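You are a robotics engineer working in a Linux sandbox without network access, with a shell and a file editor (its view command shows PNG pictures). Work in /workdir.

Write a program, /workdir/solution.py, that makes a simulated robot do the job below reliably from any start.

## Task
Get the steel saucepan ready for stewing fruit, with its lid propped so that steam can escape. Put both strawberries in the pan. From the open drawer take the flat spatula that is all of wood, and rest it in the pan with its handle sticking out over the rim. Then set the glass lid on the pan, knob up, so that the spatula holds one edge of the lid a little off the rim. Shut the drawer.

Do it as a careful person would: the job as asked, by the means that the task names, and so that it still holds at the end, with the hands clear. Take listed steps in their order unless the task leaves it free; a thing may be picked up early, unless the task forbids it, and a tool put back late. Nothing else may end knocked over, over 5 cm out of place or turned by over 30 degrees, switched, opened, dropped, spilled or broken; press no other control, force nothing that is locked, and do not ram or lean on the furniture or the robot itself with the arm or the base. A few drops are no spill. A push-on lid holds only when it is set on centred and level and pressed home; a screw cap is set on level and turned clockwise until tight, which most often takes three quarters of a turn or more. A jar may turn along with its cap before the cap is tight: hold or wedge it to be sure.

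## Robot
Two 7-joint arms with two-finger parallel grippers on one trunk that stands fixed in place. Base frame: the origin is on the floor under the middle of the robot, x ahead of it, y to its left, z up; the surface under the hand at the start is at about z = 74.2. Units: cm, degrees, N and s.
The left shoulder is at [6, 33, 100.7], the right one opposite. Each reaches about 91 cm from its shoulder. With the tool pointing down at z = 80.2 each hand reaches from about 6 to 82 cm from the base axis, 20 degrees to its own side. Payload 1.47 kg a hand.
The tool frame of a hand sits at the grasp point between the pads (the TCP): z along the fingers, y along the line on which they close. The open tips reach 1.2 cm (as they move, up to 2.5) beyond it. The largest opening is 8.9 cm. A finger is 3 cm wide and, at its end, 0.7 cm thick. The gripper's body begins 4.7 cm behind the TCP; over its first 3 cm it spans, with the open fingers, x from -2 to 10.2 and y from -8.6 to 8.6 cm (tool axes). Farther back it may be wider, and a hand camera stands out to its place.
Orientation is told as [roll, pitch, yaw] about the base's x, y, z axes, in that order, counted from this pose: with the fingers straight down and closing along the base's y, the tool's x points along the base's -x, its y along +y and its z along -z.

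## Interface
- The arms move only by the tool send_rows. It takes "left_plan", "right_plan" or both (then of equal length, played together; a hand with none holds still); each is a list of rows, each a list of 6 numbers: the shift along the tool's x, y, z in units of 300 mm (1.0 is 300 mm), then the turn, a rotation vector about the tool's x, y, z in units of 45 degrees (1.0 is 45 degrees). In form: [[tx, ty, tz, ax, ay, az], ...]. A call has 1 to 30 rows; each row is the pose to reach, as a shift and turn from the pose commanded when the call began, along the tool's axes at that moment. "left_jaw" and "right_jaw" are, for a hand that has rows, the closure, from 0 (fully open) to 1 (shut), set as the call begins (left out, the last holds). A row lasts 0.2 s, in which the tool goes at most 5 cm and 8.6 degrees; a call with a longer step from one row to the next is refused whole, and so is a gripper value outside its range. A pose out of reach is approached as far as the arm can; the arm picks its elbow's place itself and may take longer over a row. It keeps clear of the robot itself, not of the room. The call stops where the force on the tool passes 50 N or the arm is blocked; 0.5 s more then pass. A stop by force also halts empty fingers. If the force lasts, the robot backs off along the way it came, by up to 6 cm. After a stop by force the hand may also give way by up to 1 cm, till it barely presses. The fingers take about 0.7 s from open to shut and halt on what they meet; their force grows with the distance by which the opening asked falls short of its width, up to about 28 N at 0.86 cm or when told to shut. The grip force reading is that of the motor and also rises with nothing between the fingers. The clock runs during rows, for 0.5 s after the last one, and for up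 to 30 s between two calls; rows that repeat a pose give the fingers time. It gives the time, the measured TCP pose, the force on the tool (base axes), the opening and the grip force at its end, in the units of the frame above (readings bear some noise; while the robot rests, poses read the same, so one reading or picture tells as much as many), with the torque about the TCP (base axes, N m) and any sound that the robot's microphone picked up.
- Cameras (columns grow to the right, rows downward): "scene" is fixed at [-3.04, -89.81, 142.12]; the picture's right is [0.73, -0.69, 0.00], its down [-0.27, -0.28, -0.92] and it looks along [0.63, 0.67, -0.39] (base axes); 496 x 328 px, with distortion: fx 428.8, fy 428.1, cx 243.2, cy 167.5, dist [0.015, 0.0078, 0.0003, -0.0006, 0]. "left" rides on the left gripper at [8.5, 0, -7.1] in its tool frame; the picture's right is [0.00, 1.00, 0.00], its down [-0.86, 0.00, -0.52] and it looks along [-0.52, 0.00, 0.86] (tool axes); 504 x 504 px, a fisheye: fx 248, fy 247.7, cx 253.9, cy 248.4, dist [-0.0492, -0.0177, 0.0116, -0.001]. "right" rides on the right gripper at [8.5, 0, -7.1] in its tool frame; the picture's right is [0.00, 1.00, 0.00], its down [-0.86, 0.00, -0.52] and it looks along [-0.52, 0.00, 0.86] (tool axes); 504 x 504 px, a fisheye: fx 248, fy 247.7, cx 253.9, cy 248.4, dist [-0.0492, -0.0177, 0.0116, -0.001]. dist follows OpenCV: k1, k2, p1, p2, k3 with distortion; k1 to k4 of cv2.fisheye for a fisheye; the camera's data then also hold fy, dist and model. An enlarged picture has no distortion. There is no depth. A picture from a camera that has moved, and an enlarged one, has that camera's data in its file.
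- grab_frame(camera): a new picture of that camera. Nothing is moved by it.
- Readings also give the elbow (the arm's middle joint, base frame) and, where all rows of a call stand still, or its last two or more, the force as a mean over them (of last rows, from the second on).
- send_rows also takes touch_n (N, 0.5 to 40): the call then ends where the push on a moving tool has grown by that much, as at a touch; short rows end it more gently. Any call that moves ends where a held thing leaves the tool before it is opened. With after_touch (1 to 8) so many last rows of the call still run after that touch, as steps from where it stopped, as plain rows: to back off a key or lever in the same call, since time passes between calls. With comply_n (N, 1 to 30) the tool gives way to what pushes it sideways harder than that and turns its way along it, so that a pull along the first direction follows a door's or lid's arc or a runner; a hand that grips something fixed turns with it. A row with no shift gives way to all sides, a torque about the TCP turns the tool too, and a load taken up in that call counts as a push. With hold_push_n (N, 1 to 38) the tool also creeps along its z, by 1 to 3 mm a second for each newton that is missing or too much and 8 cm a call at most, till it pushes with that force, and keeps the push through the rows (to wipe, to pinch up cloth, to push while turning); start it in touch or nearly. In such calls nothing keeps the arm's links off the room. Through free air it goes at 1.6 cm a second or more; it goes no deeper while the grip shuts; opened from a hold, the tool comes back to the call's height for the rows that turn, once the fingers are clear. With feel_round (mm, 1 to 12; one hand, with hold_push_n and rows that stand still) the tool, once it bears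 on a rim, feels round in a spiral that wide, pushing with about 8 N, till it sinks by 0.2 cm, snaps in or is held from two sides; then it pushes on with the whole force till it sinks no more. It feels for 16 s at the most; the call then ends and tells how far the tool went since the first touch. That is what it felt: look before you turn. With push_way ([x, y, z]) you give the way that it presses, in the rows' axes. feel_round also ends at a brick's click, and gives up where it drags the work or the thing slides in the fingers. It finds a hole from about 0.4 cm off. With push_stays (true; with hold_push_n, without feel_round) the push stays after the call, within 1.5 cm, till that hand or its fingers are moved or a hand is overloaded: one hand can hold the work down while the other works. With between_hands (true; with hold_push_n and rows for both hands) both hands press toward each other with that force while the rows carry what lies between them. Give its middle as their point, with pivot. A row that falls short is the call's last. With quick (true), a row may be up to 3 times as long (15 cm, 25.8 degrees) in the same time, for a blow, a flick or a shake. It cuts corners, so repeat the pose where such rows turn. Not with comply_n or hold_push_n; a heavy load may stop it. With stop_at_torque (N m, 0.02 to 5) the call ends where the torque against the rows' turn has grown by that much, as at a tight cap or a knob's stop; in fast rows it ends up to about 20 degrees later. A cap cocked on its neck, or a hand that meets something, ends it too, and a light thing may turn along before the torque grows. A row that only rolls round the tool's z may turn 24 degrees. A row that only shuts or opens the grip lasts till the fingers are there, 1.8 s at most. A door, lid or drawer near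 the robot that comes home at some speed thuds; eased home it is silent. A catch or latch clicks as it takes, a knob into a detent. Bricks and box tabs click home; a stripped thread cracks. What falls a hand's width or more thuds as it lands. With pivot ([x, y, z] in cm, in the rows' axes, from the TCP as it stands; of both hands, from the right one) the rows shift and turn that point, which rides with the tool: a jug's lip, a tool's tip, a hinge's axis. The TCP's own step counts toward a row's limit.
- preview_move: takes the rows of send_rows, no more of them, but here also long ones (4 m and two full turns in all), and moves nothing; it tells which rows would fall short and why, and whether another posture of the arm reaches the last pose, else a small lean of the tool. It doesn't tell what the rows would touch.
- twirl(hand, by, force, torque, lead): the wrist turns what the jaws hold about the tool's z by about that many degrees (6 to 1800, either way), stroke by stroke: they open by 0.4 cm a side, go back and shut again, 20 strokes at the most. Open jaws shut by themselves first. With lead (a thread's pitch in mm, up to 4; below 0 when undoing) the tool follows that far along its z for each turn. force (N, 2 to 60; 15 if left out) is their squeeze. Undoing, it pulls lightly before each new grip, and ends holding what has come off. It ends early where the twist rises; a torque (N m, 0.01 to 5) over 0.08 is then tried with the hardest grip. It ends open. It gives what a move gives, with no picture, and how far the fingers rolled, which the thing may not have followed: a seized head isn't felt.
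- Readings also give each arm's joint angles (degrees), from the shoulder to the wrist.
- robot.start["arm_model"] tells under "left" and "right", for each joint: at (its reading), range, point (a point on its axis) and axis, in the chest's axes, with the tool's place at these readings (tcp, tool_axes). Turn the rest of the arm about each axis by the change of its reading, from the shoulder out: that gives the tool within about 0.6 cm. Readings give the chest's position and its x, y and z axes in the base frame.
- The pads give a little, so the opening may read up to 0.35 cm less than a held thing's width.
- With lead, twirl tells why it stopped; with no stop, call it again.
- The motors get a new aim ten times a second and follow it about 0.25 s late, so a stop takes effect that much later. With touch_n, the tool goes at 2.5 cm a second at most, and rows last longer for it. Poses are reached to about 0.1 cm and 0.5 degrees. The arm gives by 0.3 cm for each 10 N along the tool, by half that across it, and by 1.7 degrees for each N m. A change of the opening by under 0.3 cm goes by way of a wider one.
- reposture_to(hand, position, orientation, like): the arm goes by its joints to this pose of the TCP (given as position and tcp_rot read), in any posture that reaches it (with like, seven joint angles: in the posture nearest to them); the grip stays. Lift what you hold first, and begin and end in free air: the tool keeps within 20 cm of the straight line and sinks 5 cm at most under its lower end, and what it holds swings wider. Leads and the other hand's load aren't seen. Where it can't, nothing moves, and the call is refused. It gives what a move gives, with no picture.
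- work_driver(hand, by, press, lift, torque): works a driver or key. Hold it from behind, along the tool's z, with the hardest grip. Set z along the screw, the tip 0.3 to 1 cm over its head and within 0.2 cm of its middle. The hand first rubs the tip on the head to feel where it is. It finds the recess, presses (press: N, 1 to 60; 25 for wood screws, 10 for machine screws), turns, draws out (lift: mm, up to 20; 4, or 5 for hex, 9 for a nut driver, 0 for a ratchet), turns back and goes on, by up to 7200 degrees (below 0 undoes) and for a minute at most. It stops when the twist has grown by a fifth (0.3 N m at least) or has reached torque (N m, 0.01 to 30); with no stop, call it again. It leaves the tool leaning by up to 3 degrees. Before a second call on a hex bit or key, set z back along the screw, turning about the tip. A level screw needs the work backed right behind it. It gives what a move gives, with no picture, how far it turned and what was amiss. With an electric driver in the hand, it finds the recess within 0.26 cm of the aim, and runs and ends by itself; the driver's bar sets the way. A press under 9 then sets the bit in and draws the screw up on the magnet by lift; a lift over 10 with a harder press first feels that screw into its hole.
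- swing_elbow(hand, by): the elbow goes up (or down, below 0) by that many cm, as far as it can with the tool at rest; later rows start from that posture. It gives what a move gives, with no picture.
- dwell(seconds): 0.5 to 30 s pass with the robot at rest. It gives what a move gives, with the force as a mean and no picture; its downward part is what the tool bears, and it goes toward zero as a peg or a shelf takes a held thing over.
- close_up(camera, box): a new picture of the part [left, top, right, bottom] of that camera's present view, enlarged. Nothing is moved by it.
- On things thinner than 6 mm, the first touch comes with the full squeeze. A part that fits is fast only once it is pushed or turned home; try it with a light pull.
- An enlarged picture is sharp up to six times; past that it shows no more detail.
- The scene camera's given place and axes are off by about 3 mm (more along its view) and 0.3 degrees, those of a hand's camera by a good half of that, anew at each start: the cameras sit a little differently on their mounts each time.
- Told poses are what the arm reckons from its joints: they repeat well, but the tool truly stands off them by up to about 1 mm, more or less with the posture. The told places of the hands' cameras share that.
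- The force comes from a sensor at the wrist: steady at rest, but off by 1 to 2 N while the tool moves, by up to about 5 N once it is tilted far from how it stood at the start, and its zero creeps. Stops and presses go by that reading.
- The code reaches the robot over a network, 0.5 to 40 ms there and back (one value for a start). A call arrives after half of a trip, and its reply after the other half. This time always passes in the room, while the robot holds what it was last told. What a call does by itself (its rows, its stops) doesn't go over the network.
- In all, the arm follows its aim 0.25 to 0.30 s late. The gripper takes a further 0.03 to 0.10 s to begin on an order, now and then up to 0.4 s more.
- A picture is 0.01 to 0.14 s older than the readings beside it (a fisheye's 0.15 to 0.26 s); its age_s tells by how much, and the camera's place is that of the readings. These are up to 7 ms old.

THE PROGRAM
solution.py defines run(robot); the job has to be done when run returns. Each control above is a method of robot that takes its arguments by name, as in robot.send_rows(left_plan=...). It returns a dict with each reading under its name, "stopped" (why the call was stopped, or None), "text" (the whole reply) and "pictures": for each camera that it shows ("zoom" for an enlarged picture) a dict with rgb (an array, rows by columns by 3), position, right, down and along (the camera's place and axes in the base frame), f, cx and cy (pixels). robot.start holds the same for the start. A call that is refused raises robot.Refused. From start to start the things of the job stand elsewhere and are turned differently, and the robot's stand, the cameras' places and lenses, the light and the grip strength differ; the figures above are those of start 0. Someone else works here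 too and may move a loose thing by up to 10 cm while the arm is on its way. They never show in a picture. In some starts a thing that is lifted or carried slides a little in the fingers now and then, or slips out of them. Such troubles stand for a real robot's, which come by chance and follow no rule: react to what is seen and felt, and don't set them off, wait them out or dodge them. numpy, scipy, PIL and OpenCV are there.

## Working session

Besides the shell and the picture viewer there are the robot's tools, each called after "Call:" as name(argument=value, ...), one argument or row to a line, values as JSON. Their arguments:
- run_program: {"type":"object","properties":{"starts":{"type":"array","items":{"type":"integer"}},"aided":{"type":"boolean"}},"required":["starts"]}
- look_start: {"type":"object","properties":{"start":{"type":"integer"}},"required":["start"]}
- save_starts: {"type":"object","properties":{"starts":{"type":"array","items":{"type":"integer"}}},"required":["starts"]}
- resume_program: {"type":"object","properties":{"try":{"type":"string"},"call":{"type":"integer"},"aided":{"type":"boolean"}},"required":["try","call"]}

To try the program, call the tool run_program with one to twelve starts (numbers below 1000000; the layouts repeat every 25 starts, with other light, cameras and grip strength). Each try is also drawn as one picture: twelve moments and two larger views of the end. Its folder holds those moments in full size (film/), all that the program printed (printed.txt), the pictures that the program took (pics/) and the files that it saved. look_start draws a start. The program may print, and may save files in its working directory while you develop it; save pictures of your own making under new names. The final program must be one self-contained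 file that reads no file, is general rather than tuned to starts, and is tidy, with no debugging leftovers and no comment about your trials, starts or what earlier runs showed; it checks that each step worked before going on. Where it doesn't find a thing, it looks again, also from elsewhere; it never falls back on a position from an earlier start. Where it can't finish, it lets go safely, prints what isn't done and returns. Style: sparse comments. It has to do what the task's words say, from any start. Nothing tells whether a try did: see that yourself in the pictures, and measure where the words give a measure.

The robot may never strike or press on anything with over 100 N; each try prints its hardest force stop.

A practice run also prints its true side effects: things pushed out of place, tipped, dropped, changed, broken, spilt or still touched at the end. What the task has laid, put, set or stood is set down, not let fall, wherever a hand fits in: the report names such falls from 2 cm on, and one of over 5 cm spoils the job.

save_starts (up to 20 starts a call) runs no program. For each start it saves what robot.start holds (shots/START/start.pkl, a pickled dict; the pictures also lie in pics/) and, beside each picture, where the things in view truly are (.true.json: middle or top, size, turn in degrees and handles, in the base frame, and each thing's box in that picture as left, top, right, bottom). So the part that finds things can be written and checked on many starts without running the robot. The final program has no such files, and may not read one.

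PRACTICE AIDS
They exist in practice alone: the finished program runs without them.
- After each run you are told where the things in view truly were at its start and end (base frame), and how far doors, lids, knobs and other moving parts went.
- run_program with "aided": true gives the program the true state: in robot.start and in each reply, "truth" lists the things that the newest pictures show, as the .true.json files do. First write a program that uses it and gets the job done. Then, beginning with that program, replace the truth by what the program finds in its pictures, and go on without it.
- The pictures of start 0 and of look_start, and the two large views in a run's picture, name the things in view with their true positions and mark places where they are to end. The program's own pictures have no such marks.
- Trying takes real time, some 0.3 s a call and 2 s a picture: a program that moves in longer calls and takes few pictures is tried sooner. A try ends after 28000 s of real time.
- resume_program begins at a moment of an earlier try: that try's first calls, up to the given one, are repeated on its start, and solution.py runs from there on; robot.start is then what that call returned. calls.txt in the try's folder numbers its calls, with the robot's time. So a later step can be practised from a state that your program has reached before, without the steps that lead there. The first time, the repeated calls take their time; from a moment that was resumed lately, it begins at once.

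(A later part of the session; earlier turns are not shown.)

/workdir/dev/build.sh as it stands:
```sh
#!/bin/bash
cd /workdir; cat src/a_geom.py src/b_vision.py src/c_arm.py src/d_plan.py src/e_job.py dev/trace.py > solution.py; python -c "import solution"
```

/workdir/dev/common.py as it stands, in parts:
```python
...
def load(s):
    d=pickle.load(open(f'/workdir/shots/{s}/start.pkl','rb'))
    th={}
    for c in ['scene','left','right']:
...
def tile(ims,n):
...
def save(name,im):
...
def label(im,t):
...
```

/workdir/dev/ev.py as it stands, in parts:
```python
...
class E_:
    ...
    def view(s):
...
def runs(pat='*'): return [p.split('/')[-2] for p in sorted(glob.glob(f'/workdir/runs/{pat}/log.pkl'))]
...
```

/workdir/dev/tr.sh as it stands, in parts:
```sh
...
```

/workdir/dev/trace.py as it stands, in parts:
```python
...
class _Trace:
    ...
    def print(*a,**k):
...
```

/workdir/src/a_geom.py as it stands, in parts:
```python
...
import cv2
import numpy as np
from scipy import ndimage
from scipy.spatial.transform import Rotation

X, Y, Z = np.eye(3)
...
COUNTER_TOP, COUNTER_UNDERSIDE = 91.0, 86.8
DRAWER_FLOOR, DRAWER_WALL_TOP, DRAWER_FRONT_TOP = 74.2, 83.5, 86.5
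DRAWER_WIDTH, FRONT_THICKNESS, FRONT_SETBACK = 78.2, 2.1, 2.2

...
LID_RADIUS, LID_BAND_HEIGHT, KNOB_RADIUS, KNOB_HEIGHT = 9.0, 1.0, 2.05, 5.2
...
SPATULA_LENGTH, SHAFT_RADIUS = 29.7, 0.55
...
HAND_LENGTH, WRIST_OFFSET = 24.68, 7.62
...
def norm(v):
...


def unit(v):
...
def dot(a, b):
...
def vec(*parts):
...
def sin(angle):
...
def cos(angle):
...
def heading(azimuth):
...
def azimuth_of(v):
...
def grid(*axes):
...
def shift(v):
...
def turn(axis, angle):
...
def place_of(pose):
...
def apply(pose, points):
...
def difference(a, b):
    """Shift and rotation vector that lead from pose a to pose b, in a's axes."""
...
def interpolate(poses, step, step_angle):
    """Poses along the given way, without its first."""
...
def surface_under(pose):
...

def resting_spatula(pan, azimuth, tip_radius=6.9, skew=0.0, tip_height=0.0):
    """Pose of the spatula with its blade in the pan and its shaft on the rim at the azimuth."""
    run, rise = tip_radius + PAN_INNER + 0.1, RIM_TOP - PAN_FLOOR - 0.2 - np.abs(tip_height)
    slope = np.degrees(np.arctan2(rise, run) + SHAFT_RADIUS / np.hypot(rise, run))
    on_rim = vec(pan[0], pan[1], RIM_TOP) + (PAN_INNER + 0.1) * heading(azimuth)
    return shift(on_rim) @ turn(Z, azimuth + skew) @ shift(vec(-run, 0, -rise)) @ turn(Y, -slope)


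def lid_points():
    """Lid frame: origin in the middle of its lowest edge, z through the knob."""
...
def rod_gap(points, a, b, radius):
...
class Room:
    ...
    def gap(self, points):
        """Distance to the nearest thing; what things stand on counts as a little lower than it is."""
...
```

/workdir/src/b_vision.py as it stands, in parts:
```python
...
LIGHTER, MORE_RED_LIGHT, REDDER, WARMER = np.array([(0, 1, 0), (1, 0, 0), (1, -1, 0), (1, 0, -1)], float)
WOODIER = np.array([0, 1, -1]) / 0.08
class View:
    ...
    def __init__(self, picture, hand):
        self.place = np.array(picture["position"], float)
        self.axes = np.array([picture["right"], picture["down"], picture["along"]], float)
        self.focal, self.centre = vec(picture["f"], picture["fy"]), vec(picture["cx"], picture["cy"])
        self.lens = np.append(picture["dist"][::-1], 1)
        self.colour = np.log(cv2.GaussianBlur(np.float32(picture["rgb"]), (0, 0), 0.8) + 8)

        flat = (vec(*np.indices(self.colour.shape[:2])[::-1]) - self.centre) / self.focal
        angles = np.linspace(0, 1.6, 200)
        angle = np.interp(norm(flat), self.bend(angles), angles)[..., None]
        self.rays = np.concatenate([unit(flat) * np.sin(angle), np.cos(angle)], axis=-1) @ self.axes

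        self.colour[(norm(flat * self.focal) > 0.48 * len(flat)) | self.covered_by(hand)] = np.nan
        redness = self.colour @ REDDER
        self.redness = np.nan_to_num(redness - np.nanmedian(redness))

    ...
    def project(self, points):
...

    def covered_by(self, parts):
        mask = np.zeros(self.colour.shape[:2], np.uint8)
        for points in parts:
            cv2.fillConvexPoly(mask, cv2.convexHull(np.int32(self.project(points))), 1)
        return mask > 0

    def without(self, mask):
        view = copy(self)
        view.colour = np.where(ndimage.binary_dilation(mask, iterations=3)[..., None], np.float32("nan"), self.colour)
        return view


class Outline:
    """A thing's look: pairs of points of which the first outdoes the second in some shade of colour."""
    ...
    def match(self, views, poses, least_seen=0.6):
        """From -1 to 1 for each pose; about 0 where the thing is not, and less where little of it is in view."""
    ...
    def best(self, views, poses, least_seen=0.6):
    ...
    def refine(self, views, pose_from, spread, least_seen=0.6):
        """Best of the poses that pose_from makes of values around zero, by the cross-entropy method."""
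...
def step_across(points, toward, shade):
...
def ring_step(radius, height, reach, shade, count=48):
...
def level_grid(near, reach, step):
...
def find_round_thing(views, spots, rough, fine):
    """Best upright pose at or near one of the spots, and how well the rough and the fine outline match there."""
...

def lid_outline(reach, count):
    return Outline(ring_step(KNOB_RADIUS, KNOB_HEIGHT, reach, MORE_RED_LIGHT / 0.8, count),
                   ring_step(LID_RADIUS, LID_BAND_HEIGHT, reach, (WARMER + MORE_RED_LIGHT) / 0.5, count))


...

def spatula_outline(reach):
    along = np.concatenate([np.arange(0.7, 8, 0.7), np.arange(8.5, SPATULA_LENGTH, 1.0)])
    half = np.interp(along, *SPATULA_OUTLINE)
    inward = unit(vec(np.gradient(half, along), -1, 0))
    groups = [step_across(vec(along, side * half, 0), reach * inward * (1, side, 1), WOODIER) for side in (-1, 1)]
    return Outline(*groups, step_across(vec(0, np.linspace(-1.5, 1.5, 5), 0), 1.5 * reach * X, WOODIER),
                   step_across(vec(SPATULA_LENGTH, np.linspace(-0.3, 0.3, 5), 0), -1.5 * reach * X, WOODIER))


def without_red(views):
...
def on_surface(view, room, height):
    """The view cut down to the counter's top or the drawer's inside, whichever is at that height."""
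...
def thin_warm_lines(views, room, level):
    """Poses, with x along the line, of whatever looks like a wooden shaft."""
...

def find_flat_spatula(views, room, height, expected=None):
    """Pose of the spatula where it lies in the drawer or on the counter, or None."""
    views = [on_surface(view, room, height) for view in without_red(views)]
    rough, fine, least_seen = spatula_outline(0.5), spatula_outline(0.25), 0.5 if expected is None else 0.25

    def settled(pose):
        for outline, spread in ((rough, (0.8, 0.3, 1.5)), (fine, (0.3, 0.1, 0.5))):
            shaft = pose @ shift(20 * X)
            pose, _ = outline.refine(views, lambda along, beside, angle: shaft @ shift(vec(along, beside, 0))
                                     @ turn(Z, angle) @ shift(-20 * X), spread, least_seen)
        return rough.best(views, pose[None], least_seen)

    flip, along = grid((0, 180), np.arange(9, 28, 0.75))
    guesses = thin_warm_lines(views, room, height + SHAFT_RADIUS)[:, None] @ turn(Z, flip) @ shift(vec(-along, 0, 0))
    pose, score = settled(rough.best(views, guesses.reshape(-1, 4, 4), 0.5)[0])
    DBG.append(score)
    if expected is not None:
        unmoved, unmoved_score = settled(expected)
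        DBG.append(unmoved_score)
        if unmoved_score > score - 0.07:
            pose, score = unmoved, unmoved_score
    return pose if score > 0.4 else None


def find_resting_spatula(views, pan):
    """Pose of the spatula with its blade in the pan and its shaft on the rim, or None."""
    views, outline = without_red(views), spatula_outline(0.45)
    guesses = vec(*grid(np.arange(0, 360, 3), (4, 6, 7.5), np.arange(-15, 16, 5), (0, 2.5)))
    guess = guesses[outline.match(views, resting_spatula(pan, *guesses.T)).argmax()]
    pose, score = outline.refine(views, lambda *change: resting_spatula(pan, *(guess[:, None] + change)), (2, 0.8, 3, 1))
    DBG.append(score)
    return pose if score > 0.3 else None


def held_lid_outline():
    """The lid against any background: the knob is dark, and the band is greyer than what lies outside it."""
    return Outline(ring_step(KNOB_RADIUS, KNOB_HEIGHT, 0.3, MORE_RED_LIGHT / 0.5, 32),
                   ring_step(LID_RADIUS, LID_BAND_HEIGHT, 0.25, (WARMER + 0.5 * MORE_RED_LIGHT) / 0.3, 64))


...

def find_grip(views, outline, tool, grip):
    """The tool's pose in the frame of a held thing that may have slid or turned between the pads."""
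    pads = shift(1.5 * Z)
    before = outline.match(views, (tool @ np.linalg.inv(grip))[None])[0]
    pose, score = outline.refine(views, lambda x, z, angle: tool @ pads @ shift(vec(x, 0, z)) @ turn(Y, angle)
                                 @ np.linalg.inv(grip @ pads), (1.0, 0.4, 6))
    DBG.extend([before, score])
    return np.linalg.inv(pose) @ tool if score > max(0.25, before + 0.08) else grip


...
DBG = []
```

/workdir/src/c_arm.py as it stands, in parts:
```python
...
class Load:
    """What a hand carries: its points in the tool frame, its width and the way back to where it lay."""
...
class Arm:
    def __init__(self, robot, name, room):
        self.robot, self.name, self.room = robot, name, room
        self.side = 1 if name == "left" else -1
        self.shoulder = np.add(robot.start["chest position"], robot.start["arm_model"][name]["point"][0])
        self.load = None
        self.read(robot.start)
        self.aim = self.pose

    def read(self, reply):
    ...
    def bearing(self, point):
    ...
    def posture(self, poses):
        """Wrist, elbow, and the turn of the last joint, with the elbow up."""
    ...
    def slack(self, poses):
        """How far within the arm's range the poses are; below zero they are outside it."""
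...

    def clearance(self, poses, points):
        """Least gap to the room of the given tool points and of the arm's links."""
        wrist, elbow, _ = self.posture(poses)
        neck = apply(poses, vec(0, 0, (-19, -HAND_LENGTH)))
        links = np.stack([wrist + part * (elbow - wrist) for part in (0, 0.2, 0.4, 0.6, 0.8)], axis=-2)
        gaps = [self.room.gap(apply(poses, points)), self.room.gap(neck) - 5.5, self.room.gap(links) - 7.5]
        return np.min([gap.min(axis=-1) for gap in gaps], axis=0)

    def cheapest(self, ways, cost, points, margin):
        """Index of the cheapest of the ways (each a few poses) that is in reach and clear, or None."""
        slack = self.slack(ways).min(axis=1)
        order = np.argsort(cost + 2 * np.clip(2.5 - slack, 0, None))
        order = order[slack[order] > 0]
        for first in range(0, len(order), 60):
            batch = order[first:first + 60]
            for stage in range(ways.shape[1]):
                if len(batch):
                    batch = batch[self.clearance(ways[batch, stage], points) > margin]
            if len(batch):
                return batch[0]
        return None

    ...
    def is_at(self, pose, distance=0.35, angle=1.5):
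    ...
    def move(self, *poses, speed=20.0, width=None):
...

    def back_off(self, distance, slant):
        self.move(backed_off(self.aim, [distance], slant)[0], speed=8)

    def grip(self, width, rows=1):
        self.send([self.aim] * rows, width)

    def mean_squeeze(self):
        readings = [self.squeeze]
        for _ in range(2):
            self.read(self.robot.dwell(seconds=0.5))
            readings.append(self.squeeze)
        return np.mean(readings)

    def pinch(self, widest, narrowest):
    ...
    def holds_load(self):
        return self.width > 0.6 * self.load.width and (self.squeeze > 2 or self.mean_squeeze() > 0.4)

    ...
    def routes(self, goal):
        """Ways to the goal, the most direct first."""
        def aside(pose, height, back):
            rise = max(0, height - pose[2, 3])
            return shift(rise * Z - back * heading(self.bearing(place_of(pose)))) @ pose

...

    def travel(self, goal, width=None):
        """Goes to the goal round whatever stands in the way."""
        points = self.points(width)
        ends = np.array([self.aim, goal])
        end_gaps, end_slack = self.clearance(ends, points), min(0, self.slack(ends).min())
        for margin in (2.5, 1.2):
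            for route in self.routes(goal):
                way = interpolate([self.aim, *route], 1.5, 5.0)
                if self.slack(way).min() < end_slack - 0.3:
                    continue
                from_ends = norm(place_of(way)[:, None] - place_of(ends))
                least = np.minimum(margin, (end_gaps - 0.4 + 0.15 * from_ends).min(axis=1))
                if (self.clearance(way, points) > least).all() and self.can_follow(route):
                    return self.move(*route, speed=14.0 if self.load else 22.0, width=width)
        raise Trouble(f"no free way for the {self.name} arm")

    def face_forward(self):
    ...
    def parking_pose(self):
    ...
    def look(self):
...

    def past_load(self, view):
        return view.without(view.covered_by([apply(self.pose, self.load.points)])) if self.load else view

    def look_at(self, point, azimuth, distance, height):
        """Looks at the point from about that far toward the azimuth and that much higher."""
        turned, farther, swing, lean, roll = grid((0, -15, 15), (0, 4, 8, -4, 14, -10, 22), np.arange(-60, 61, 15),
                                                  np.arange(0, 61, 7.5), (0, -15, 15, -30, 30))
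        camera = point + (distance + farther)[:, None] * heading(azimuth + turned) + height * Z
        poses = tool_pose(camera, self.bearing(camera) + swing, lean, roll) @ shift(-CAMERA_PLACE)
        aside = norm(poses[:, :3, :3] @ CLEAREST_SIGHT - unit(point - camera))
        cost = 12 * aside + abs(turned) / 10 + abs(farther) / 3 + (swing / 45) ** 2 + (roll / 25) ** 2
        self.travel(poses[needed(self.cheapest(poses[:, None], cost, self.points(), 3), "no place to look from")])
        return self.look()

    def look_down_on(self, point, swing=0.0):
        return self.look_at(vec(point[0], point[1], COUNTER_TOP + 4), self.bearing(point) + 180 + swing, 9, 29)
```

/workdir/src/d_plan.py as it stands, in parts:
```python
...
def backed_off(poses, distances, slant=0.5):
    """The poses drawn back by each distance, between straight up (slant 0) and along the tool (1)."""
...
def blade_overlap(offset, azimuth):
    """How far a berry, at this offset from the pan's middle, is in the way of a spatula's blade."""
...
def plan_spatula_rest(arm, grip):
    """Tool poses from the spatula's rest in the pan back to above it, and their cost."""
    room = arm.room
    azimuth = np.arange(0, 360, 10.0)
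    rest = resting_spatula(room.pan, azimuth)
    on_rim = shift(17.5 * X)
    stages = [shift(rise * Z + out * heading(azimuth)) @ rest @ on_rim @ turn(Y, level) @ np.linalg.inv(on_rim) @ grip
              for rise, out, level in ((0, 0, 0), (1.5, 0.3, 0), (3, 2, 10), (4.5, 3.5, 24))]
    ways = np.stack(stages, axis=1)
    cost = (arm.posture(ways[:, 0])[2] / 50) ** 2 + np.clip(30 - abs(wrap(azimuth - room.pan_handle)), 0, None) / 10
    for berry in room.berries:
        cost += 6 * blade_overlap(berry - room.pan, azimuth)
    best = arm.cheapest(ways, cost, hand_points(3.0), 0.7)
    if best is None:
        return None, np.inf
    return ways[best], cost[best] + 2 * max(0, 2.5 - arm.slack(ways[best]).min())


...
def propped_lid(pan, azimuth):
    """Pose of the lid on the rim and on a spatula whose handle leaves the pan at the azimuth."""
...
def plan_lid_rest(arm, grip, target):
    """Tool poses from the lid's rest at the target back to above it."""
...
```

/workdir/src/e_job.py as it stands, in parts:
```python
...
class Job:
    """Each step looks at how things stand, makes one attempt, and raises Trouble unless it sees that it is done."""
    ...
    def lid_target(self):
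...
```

```bash
cd /workdir; cat > dev/off.py <<'E'
exec(open('/workdir/dev/ev.py').read())
exec(''.join(open(f'/workdir/src/{f}.py').read() for f in ('c_arm','d_plan','e_job')))
from common import load
class FR:
    class Refused(Exception): pass
    def preview_move(s,**k): return {'text':''}
def mkjob(s):
    d,th=load(s); r=FR(); r.start=d; j=Job(r); room=j.room
    T={t['name']+(str(t['size'][1]) if t['name']=='strawberry' else ''):t for t in th}
    c=T['centre top drawer']['centre']; room.front=c[0]-20.7; room.end=c[1]-39.1; room.edge=c[0]+7.4
    p=T['saucepan']; room.pan_handle=p['yaw']; room.pan=vec(*p['centre'][:2],COUNTER_TOP)-8.3*heading(p['yaw'])
    room.lid=shift(vec(*T['saucepan lid']['centre'][:2],COUNTER_TOP)); j.T=T
    t=T['wooden spatula']; j.spat=shift(np.array(t['centre'])-0.05*Z)@turn(Z,t['yaw']+180)@shift(-SPATULA_LENGTH/2*X)
    for a in j.arms:
        a.aim=a.pose=a.parking_pose(); a.width=0.5
        def mv(*poses,a=a,**k): a.aim=a.pose=poses[-1]; a.last=poses
        a.move=mv
    return j
def rpy(p,r): return shift(np.array(p,float))@turn(Z,r[2])@turn(Y,r[1])@turn(X,r[0])@turn(Y,180)
def why(arm,goal,n=8):
    points=arm.points(); ends=np.array([arm.aim,goal]); g=arm.clearance(ends,points); print('ends',g,arm.slack(ends))
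    for route in list(arm.routes(goal))[::4][:n+6]:
        way=interpolate([arm.aim,*route],1.5,5.0); fe=norm(place_of(way)[:,None]-place_of(ends))
        least=np.minimum(1.2,(g-0.4+0.15*fe).min(axis=1)); d=arm.clearance(way,points)-least
        print(place_of(route[0]),place_of(route[-2]) if len(route)>1 else '','slack %.1f'%arm.slack(way).min(),'clear %.1f at %d/%d'%(d.min(),d.argmin(),len(d)))
E
cat > dev/t3.py <<'E'
exec(open('/workdir/dev/off.py').read())
j=mkjob(9); a=j.right; room=j.room; room.lid=None; room.spatula=resting_spatula(room.pan,-121.)
a.aim=rpy([75.12,-31.28,99.98],[0,45,-168]); a.width=4.08; grip=np.linalg.inv(shift(vec(76,-31,94)))@a.aim
a.load=Load(apply(np.linalg.inv(grip),lid_points()),4,None)
way=plan_lid_rest(a,grip,j.lid_target()); print(place_of(way)); why(a,way[-1])
j=mkjob(17); a=j.right; a.aim=rpy([39.2,-19.1,82.7],[0,0,172]); a.width=2.88; why(a,rpy([51.3,-19.3,114.3],[-15,22,178]),0)
E
python dev/t3.py; dev/tr.sh 022_start17 140 202 | grep -v 'TRUE\|take_sp' | cut -c1-110 | head -50
```

```text
[[ 80.82  -9.13 106.48]
 [ 80.82  -9.13 108.48]
 [ 80.82  -9.13 111.48]]
ends [1.84 4.01] [16.22  2.09]
[ 80.82  -9.13 111.48]  slack 2.1 clear -2.0 at 1/18
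[ 70.12 -31.4  111.48] [ 80.82  -9.13 111.48] slack 2.1 clear -1.7 at 10/27
[ 70.12 -31.4  111.48] [ 76.06 -10.65 111.48] slack 2.1 clear -1.9 at 19/28
[ 75.12 -31.28 111.48] [ 69.39 -12.77 111.48] slack 2.1 clear -1.9 at 6/30
[ 63.12 -31.58 114.48] [ 80.82  -9.13 114.48] slack 0.8 clear -1.7 at 9/35
[ 70.12 -31.4  117.48] [ 76.06 -10.65 117.48] slack 2.1 clear -1.5 at 8/34
[ 63.12 -31.58 117.48] [ 80.82  -9.13 117.48] slack -0.5 clear -1.9 at 10/39
[ 75.12 -31.28 126.48] [ 76.06 -10.65 126.48] slack -1.2 clear -1.8 at 6/43
[ 75.12 -31.28 133.48] [ 80.82  -9.13 133.48] slack -9.5 clear -1.9 at 6/54
[ 70.12 -31.4  126.48] [ 76.06 -10.65 126.48] slack -1.2 clear -1.7 at 7/44
[ 75.12 -31.28 126.48] [ 69.39 -12.77 126.48] slack 2.1 clear -1.8 at 6/44
[ 63.12 -31.58 117.48] [ 69.39 -12.77 117.48] slack 2.1 clear -1.9 at 10/38
[ 63.12 -31.58 121.48] [ 69.39 -12.77 121.48] slack 2.1 clear -1.5 at 7/42
[ 70.12 -31.4  133.48] [ 69.39 -12.77 133.48] slack -0.7 clear -1.9 at 7/53
ends [ 2.81 11.26] [11.37 19.94]
[ 51.3 -19.3 114.3]  slack 11.4 clear -0.4 at 6/23
[ 34.59 -21.03 114.3 ] [ 51.3 -19.3 114.3] slack 10.9 clear 1.8 at 0/35
[ 34.59 -21.03 114.3 ] [ 46.51 -20.75 114.3 ] slack 10.9 clear 1.8 at 0/34
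[ 39.2 -19.1 114.3] [ 39.81 -22.78 114.3 ] slack 9.1 clear 1.6 at 0/37
[ 28.13 -23.74 117.3 ] [ 51.3 -19.3 117.3] slack 7.4 clear 2.1 at 0/43
[ 34.59 -21.03 120.3 ] [ 46.51 -20.75 120.3 ] slack 11.0 clear 1.8 at 0/40
  SEE flat_spatula [47.6,-23.5,74.8] az169 el0 tilt0 | 0.60 0.60
  SEE flat_spatula [53.5,-14.9,74.8] az176 el0 tilt0 | 0.65 0.04
149 t212 look_for_spatula/T r [36.3,-23.5,101.0] 0,12,179 w 2.52 0.1
  SEE flat_spatula [52.0,-20.6,74.8] az173 el0 tilt0 | 0.62
  SEE flat_spatula [52.3,-20.7,74.8] az173 el0 tilt0 | 0.63 0.63
  SEE flat_spatula [52.0,-20.7,74.8] az173 el0 tilt0 | 0.63 0.56
159 t231 lift_spatula/move r [25.1,-19.4,105.9] 0,-20,172 w 1.6 21.0
161 t232 watch_pan/T l [50.0,15.0,114.2] 14,59,130 w 3.96 0.1
164 t235 rest_spatula/T r [42.4,-24.5,108.5] 0,-7,-150 w 1.6 21.0
  SEE grip [27.8,0.0,2.0] az-180 el3 tilt3 | 0.04 0.42
  SEE pan None | 0.04 0.03
168 t238 look_down_on/T r [49.1,-17.9,113.5] -0,29,-161 w 1.6 21.2
  SEE pan [61.1,-13.6,91.0] | 0.39 0.44 0.23 0.03 0.23 0.02
  SEE pan_handle None | 0.26
171 t239 look_down_on/T r [52.5,-21.4,114.3] -15,22,-168 w 1.6 20.6
  SEE pan [61.1,-13.6,91.0] | 0.42 0.40 0.23 0.04 0.18 0.02
  SEE pan_handle -178.0 | 0.36
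174 t241 rest_spatula/T r [42.5,-24.5,108.5] 0,-4,-149 w 1.6 21.4
  SEE grip [27.8,0.0,2.1] az-180 el4 tilt4 | 0.28 0.43
  SEE pan None | 0.08 0.08
178 t243 look_down_on/T r [49.0,-18.0,113.5] 0,30,-160 w 1.6 20.8
  SEE pan [61.2,-13.6,91.0] | 0.41 0.41 0.24 0.02 0.22 0.03
  SEE pan_handle None | 0.22
181 t245 look_down_on/T r [52.4,-21.4,114.4] -15,22,-168 w 1.6 20.1
  SEE pan [61.2,-13.6,91.0] | 0.43 0.39 0.22 0.05 0.18 0.02
  SEE pan_handle -178.0 | 0.41
184 t247 rest_spatula/T r [42.5,-24.4,108.5] 0,-3,-150 w 1.6 21.0
  SEE grip [27.6,-0.0,2.4] az-180 el5 tilt5 | 0.30 0.43
  SEE pan None | 0.07 0.15
188 t249 look_down_on/T r [49.1,-17.9,113.5] 0,30,-160 w 1.6 21.0
  SEE pan [61.1,-13.7,91.0] | 0.44 0.44 0.23 0.03 0.22 0.02
  SEE pan_handle None | 0.26
191 t250 look_down_on/T r [52.5,-21.4,114.4] -15,22,-168 w 1.6 20.6
  SEE pan [61.1,-13.6,91.0] | 0.44 0.39 0.23 0.05 0.20 0.02
  SEE pan_handle -178.0 | 0.37
194 t252 rest_spatula/T r [44.8,-27.3,108.9] 0,-2,-140 w 1.6 20.5
  SEE grip [27.6,-0.0,2.4] az-180 el5 tilt5 | 0.41 0.49
  SEE pan None | 0.09 0.13
198 t254 look_down_on/T r [49.0,-18.0,113.6] -0,30,-160 w 1.6 20.5
  SEE pan [61.2,-13.7,91.0] | 0.43 0.41 0.24 0.03 0.23 0.02
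  SEE pan_handle None | 0.24
201 t256 look_down_on/T r [52.5,-21.3,114.3] -15,22,-168 w 1.6 21.3
  SEE pan [61.2,-13.7,91.0] | 0.43 0.39 0.21 0.02 0.20 0.03
  SEE pan_handle -179.0 | 0.38
PRINT rest_spatula: the spatula or the pan does not keep still
```

```bash
cd /workdir; grep -A1 '^15[89] \|^164 \|^174 \|^184 \|^194 ' runs/022_start17/trace.txt | grep TRUE; cat > dev/t3.py <<'E'
exec(open('/workdir/dev/off.py').read())
ims=[]
knob=Outline(ring_step(KNOB_RADIUS, KNOB_HEIGHT, 0.3, MORE_RED_LIGHT / 0.5, 32)); band=Outline(ring_step(LID_RADIUS, LID_BAND_HEIGHT, 0.25, (WARMER + 0.5 * MORE_RED_LIGHT) / 0.3, 64))
for run in runs('022*'):
    L=log(run); S=[e for e in L if 'lid_is_propped' in e.who][:2]
    if not S: continue
    r=S[0].room; t=S[-1].T['wooden spatula']; tg=propped_lid(r.pan,t['yaw']+180); V=[e.view for e in S]
    p,sc=held_lid_outline().refine(V, lambda x, y, z, a, b: tg @ shift(vec(x, y, z)) @ turn(X, a) @ turn(Y, b), (0.6, 0.6, 0.4, 3, 3))
    l=S[-1].T['saucepan lid']
    print(run,apply(p,2.9*Z[None])[0]-l['centre'],*difference(tg,p),l['tilt'],'%.2f'%sc,[('%.2f/%.2f'%(knob.match([v],p[None])[0],band.match([v],p[None])[0])) for v in V])
    if len(ims)<10:
      for e in S:
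        u=e.view.project(r.pan+9*Z).astype(int); h=120 if e.cam=='right' else 80
        im=cv2.getRectSubPix(e.rgb,(2*h,2*h),(float(u[0]),float(u[1]))); ims.append(label(cv2.resize(im,(300,300),interpolation=cv2.INTER_CUBIC),run))
save('a.png',tile(ims[::2]+ims[1::2],5))
E
python dev/t3.py
```

```text
        TRUE wooden spatula5.7 [52.4, -20.7, 74.8] -7.0 9
        TRUE wooden spatula5.7 [36.8, -20.9, 99.3] -7.0 23
        TRUE wooden spatula5.7 [53.5, -18.1, 104.5] 30.0 13
        TRUE wooden spatula5.7 [53.7, -18.0, 104.7] 30.0 13
        TRUE wooden spatula5.7 [53.9, -18.0, 104.7] 30.0 13
        TRUE wooden spatula5.7 [54.8, -19.0, 104.8] 40.0 13
022_start0 [ 0.02 -0.05 -0.11] [ 0.28  0.32 -0.1 ] [ 0.78 -0.3  -0.  ] 6 0.35 ['0.44/0.46', '0.19/0.28']
022_start10 [ 0.73 47.94  7.89] [ 0.36  0.61 -1.48] [ 2.95 -1.92 -0.05] 0 0.18 ['0.06/0.29', '0.01/0.22']
022_start11 [ 0.03 -0.13 -0.28] [ 0.12  0.26 -0.25] [1.44 4.66 0.06] 5 0.28 ['0.42/0.33', '0.24/0.18']
022_start12 [-0.2  0.3 -0.2] [ 0.11  0.34 -0.19] [1.7  0.83 0.01] 5 0.30 ['0.39/0.39', '0.32/0.16']
022_start3 [-0.14 -0.27 -0.1 ] [-0.02 -0.24 -0.05] [0.96 0.4  0.  ] 6 0.33 ['0.33/0.41', '0.30/0.26']
022_start4 [ 0.14 -0.08 -0.22] [ 0.38  0.23 -0.2 ] [1.13 0.13 0.  ] 5 0.34 ['0.43/0.39', '0.31/0.25']
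022_start5 [0.01 0.   0.12] [0.25 0.26 0.13] [2.04 0.42 0.01] 6 0.29 ['0.43/0.40', '0.23/0.15']
022_start6 [-0.02  0.09  0.03] [0.06 0.25 0.14] [1.09 4.22 0.04] 6 0.28 ['0.42/0.30', '0.31/0.16']
022_start7 [ 0.36 -0.09  0.19] [ 0.83 -0.11  0.23] [ 0.21 -1.57 -0.  ] 5 0.37 ['0.41/0.41', '0.34/0.32']
022_start8 [ 0.05  0.08 -0.33] [ 0.19  0.48 -0.3 ] [1.58 1.5  0.02] 5 0.33 ['0.43/0.41', '0.25/0.23']
022_start9 [ 5.94 21.82  7.94] [ 0.45  0.24 -1.46] [3.51 0.09 0.  ] 0 0.26 ['0.09/0.42', '0.08/0.27']
```

View /workdir/v/a.png

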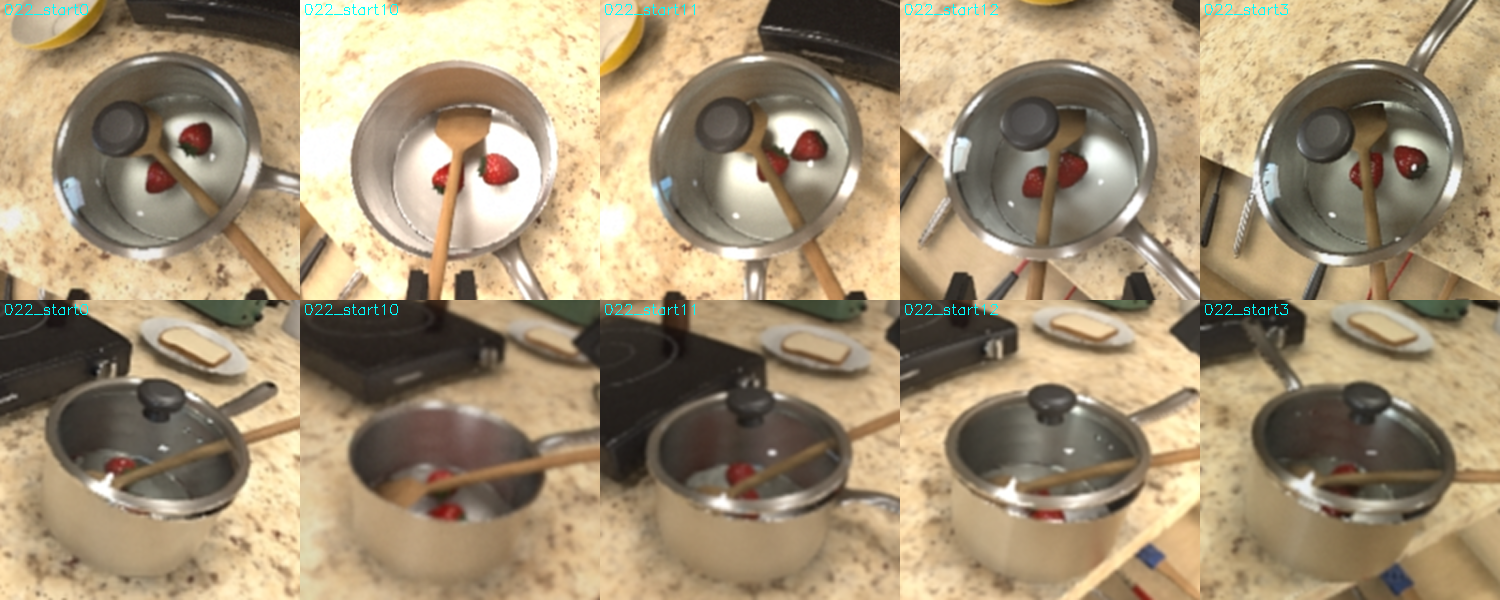

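```bash
cd /workdir; python - <<'E'
def sub(s,a,b):
    assert a in s,a
    return s.replace(a,b)
def cut(s,a,b,new):
    i=s.index(a); j=s.index(b,i); return s[:i]+new+s[j:]
s=open('src/a_geom.py').read()
s=sub(s,"78.2, 2.1, 2.2","78.2, 2.1, 1.6")
s=sub(s,'''def resting_spatula(''','''def lies_flat(spatula):
    heights = apply(spatula, vec((0, SPATULA_LENGTH), 0, 0))[:, 2]
    return np.allclose(heights, surface_under(spatula) + SHAFT_RADIUS, atol=0.1)


def resting_spatula(''')
open('src/a_geom.py','w').write(s)

s=open('src/b_vision.py').read()
s=sub(s,'''        self.colour[(norm(flat * self.focal) > 0.48 * len(flat)) | self.covered_by(hand)] = np.nan
''','''        hidden = np.uint8(norm(flat * self.focal) > 0.48 * len(flat))
        for part in hand:
            cv2.fillConvexPoly(hidden, cv2.convexHull(np.int32(self.project(part))), 1)
        self.colour[hidden > 0] = np.nan
''')
s=cut(s,"    def covered_by","    def without(","")
s=cut(s,"def lid_outline","def spatula_outline",'''def knob_step(reach, count):
    return ring_step(KNOB_RADIUS, KNOB_HEIGHT, reach, MORE_RED_LIGHT / 0.6, count)


def lid_outline(reach, count):
    """The knob is dark, and the steel band is greyer than what lies outside it."""
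    return Outline(knob_step(reach, 2 * count // 3),
                   ring_step(LID_RADIUS, LID_BAND_HEIGHT, reach, (WARMER + 0.6 * MORE_RED_LIGHT) / 0.35, count))


def find_flat_lid(views, spots):
    """Pose of the lid where it lies knob up on the counter, at or near one of the spots, or None."""
    pose, rough_score, score = find_round_thing(views, spots, lid_outline(0.5, 24), lid_outline(0.16, 60))
    return pose if rough_score + 2 * score > 0.72 else None


def find_raised_lid(views, expected):
    """Pose of the lid, in whatever tilt, near where it is expected, or None."""
    knob, pose = shift(KNOB_HEIGHT * Z), expected
    for reach, spread in ((0.5, (0.7, 0.7, 0.5, 4, 4)), (0.25, (0.25, 0.25, 0.25, 2, 2))):
        pose, score = lid_outline(reach, 60).refine(
            views, lambda x, y, z, a, b: pose @ knob @ shift(vec(x, y, z)) @ turn(X, a) @ turn(Y, b) @ inverse(knob),
            spread)
    _, knob_score = Outline(knob_step(0.3, 32)).best(views, pose[None])
    DBG.extend([score, knob_score])
    return pose if min(score, knob_score) > 0.17 else None


def find_stray_lid(views, near):
    """Pose of the lid however it has come to lie, as long as its knob shows in two views, or None."""
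    knob = shift(KNOB_HEIGHT * Z)
    spots = (level_grid(near, 32, 0.8)[:, None] @ shift(vec(0, 0, np.arange(-1, 13)))).reshape(-1, 4, 4)
    azimuth, tilt = grid(np.arange(0, 360, 10), np.arange(0, 66, 4))
    tilts = knob @ turn(heading(azimuth), tilt) @ inverse(knob)
    likely = spots[np.argsort(-Outline(knob_step(0.6, 10)).match(views, spots, 1.6))[:25]]
    return find_raised_lid(views, lid_outline(0.6, 24).best(views, (likely[:, None] @ tilts).reshape(-1, 4, 4), 1.6)[0])


''')
s=cut(s,"def held_lid_outline","def find_grip","")
s=cut(s,"def find_flat_spatula","def find_resting_spatula",'''def spatulas_along(lines):
    flip, along = grid((0, 180), np.arange(9, 28, 0.75))
    return (lines[:, None] @ turn(Z, flip) @ shift(vec(-along, 0, 0))).reshape(-1, 4, 4)


def fit_spatula(views, pose, least_seen, freedoms=3):
    """Best pose near the given one and its score; three freedoms keep it in its own plane, five do not."""
    def changed(along, beside, angle, above=0.0, slope=0.0):
        return pose @ shift(vec(20 + along, beside, above)) @ turn(Z, angle) @ turn(Y, slope) @ shift(-20 * X)

    for reach, spread in ((0.5, (0.8, 0.3, 1.5, 0.6, 3)), (0.25, (0.3, 0.1, 0.5, 0.2, 1))):
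        pose, _ = spatula_outline(reach).refine(views, changed, spread[:freedoms], least_seen)
    return spatula_outline(0.5).best(views, pose[None], least_seen)


def find_flat_spatula(views, room, height, expected=None):
    """Pose of the spatula where it lies in the drawer or on the counter, or None."""
    views = [on_surface(view, room, height) for view in without_red(views)]
    least_seen = 0.5 if expected is None else 0.25
    guesses = spatulas_along(thin_warm_lines(views, room, height + SHAFT_RADIUS))
    pose, score = fit_spatula(views, spatula_outline(0.5).best(views, guesses, 0.5)[0], least_seen)
    DBG.append(score)
    if expected is not None:
        unmoved, unmoved_score = fit_spatula(views, expected, least_seen)
        DBG.append(unmoved_score)
        if unmoved_score > score - 0.07:
            pose, score = unmoved, unmoved_score
    return pose if score > 0.4 else None


def find_stray_spatula(views, room, height):
    """Pose of the spatula however it has come to lie, up to a hand's length above that height, or None."""
    views, camera = without_red(views), views[0].place
    lines = thin_warm_lines(views[:1], room, height + 5)[:, None]
    level, swing = grid(height + np.arange(0.5, 15, 0.8), np.arange(-48, 49, 4))
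    sight, flat = place_of(lines) - camera, lines[..., :3, 0]
    along = cos(swing)[:, None] * flat + sin(swing)[:, None] * unit(sight - dot(sight, flat)[..., None] * flat)
    shafts = (shift(camera + sight * (level[:, None] - camera[2]) / sight[..., 2:]).reshape(-1, 4, 4)
              @ turn(Z, azimuth_of(along).ravel()) @ turn(Y, -np.degrees(np.arcsin(along[..., 2])).ravel()))
    shaft = Outline(*[step_across(vec(np.arange(-6, 7, 2), 0.6 * side, 0), -0.5 * side * Y, WOODIER) for side in (-1, 1)])
    guesses = spatulas_along(shafts[np.argsort(-shaft.match(views, shafts, 1.6))[:200]])
    pose, score = fit_spatula(views, spatula_outline(0.5).best(views, guesses, 1.4)[0], 1.4, freedoms=5)
    DBG.append(score)
    return pose if score > 0.3 else None


def find_spatula_again(view, room, expected):
    if lies_flat(expected):
        return find_flat_spatula([view], room, surface_under(expected), expected)
    pose, score = fit_spatula(without_red([view]), expected, 0.25)
    DBG.append(score)
    return pose if score > 0.3 else None


''')
s=s.replace("np.linalg.inv(","inverse(")
open('src/b_vision.py','w').write(s)

s=open('src/a_geom.py').read()
s=s.replace("np.linalg.inv(","inverse(")
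s=sub(s,"import numpy as np\n","import numpy as np\nfrom numpy.linalg import inv as inverse\n")
open('src/a_geom.py','w').write(s)

s=open('src/c_arm.py').read().replace("np.linalg.inv(","inverse(")
s=sub(s,"        self.load = None\n        self.read(robot.start)","        self.load = self.partner = None\n        self.read(robot.start)")
s=cut(s,"    def clearance","    def cheapest",'''    def rods(self):
        """Ends and radius of the rods that stand for the hand and the forearm."""
        wrist, elbow, _ = self.posture(self.pose)
        knuckles, flange = apply(self.pose, vec((3, 0), 0, (-5, -HAND_LENGTH)))
        return (knuckles, flange, 8.5), (wrist, elbow, 7.5)

    def clearance(self, poses, points):
        """Least gap of the given tool points and of the arm's links to the room and to the other arm."""
        wrist, elbow, _ = self.posture(poses)
        neck = apply(poses, vec(0, 0, (-19, -HAND_LENGTH)))
        links = np.stack([wrist + part * (elbow - wrist) for part in (0, 0.2, 0.4, 0.6, 0.8)], axis=-2)
        centres = np.concatenate([apply(poses, points), neck, links], axis=-2)
        gaps = np.min([self.room.gap(centres)] + [rod_gap(centres, *rod) for rod in self.partner.rods()], axis=0)
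        return (gaps - np.repeat((0, 5.5, 7.5), (len(points), 2, 5))).min(axis=-1)

''')
s=cut(s,"    def back_off","    def grip(",'''    def back_off(self, distance, slant):
        self.move(backed_off(self.aim, [distance], slant)[0], speed=8)

    def withdraw(self):
        """Draws the hand back from what it is close to, on the freest way that is within reach."""
        here, distances = shift(place_of(self.aim)), np.array([1.0, 3.0, 6.0])
        across = heading(self.bearing(place_of(self.aim)) - 90)
        ways = np.array([shift(place_of(backed_off(self.aim, distances, slant))) @ turn(across, leaning * distances)
                         @ inverse(here) @ self.aim for leaning in (0, 1.5, 3) for slant in (0, 0.5, 1)])
        merit = np.minimum(self.clearance(ways, self.points()), 2) + 5 * np.minimum(self.slack(ways) - 0.5, 0)
        self.move(ways[np.argmax(merit.sum(axis=1) - 0.05 * np.arange(len(ways))), -1], speed=8)

''')
s=sub(s,"return self.width > 0.6 * self.load.width and (self.squeeze > 2 or self.mean_squeeze() > 0.4)","return (self.squeeze > 2 or self.mean_squeeze() > 0.4) and self.width > 0.6 * self.load.width")
s=cut(s,"        def aside(pose","    def travel",'''        def over(pose, rise, distance=0.0, swing=180.0):
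            height = max(self.aim[2, 3], goal[2, 3]) + rise
            return shift((height - pose[2, 3]) * Z + distance * heading(self.bearing(place_of(pose)) + swing)) @ pose

        yield [goal]
        for rise, first, last in sorted(zip(*grid((0, 3, 6, 10, 15, 22), (0, 5, 12), (0, 5, 12))), key=sum):
            yield [over(self.aim, rise, first), over(goal, rise, last), goal]
        for distance, swing, rise in zip(*grid((4, 8, 12), (180, 135, -135, 90, -90), (0, 4))):
            high = over(self.aim, rise, distance, swing)
            yield [shift((self.aim[2, 3] - high[2, 3]) * Z) @ high, high, over(goal, rise), goal]

''')
s=sub(s,'''        points = self.points(width)
        ends''','''        if width is None and self.is_at(goal, 0.25):
            return
        points = self.points(width)
        ends''')
s=sub(s,"                    return self.move(*route, speed=14.0 if self.load else 22.0, width=width)\n","                    self.move(*route, speed=14.0 if self.load else 22.0, width=width)\n                    return\n")
s=cut(s,"    def past_load","    def look_at","")
s=sub(s,'''    def look_at(self, point, azimuth, distance, height):
        """Looks at the point from about that far toward the azimuth and that much higher."""''','''    def aim_camera(self, point, azimuth, distance, height):
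        """Aims it at the point from about that far toward the azimuth and that much higher."""''')
s=cut(s,"        return self.look()\n\n    def look_down_on","\n\n\n" if s.count("29)\n\n\n") else "\n",'''
    def look_down_on(self, point, swing=0.0):
        self.aim_camera(vec(point[0], point[1], COUNTER_TOP + 4), self.bearing(point) + 180 + swing, 9, 29)
        return self.look()''')
open('src/c_arm.py','w').write(s)

s=open('src/d_plan.py').read().replace("np.linalg.inv(","inverse(")
s=sub(s,'''        cost += 6 * blade_overlap(berry - room.pan, azimuth)
''','''        cost += 6 * blade_overlap(berry - room.pan, azimuth)
    if room.lid is not None:
        cost += np.clip(LID_RADIUS + 3 - norm(place_of(rest @ shift(SPATULA_LENGTH * X) - room.lid)[:, :2]), 0, 3) / 2
''')
open('src/d_plan.py','w').write(s)
E
tail -18 src/c_arm.py
```

```text
        picture = self.robot.grab_frame(camera=self.name)["pictures"][self.name]
        return View(picture, [apply(self.pose, part) for part in hand_parts(self.width)[:7]])

    def aim_camera(self, point, azimuth, distance, height):
        """Aims it at the point from about that far toward the azimuth and that much higher."""
        turned, farther, swing, lean, roll = grid((0, -15, 15), (0, 4, 8, -4, 14, -10, 22), np.arange(-60, 61, 15),
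                                                  np.arange(0, 61, 7.5), (0, -15, 15, -30, 30))
        camera = point + (distance + farther)[:, None] * heading(azimuth + turned) + height * Z
        poses = tool_pose(camera, self.bearing(camera) + swing, lean, roll) @ shift(-CAMERA_PLACE)
        aside = norm(poses[:, :3, :3] @ CLEAREST_SIGHT - unit(point - camera))
        cost = 12 * aside + abs(turned) / 10 + abs(farther) / 3 + (swing / 45) ** 2 + (roll / 25) ** 2
        self.travel(poses[needed(self.cheapest(poses[:, None], cost, self.points(), 3), "no place to look from")])

    def look_down_on(self, point, swing=0.0):
        self.aim_camera(vec(point[0], point[1], COUNTER_TOP + 4), self.bearing(point) + 180 + swing, 9, 29)
        return self.look()
```

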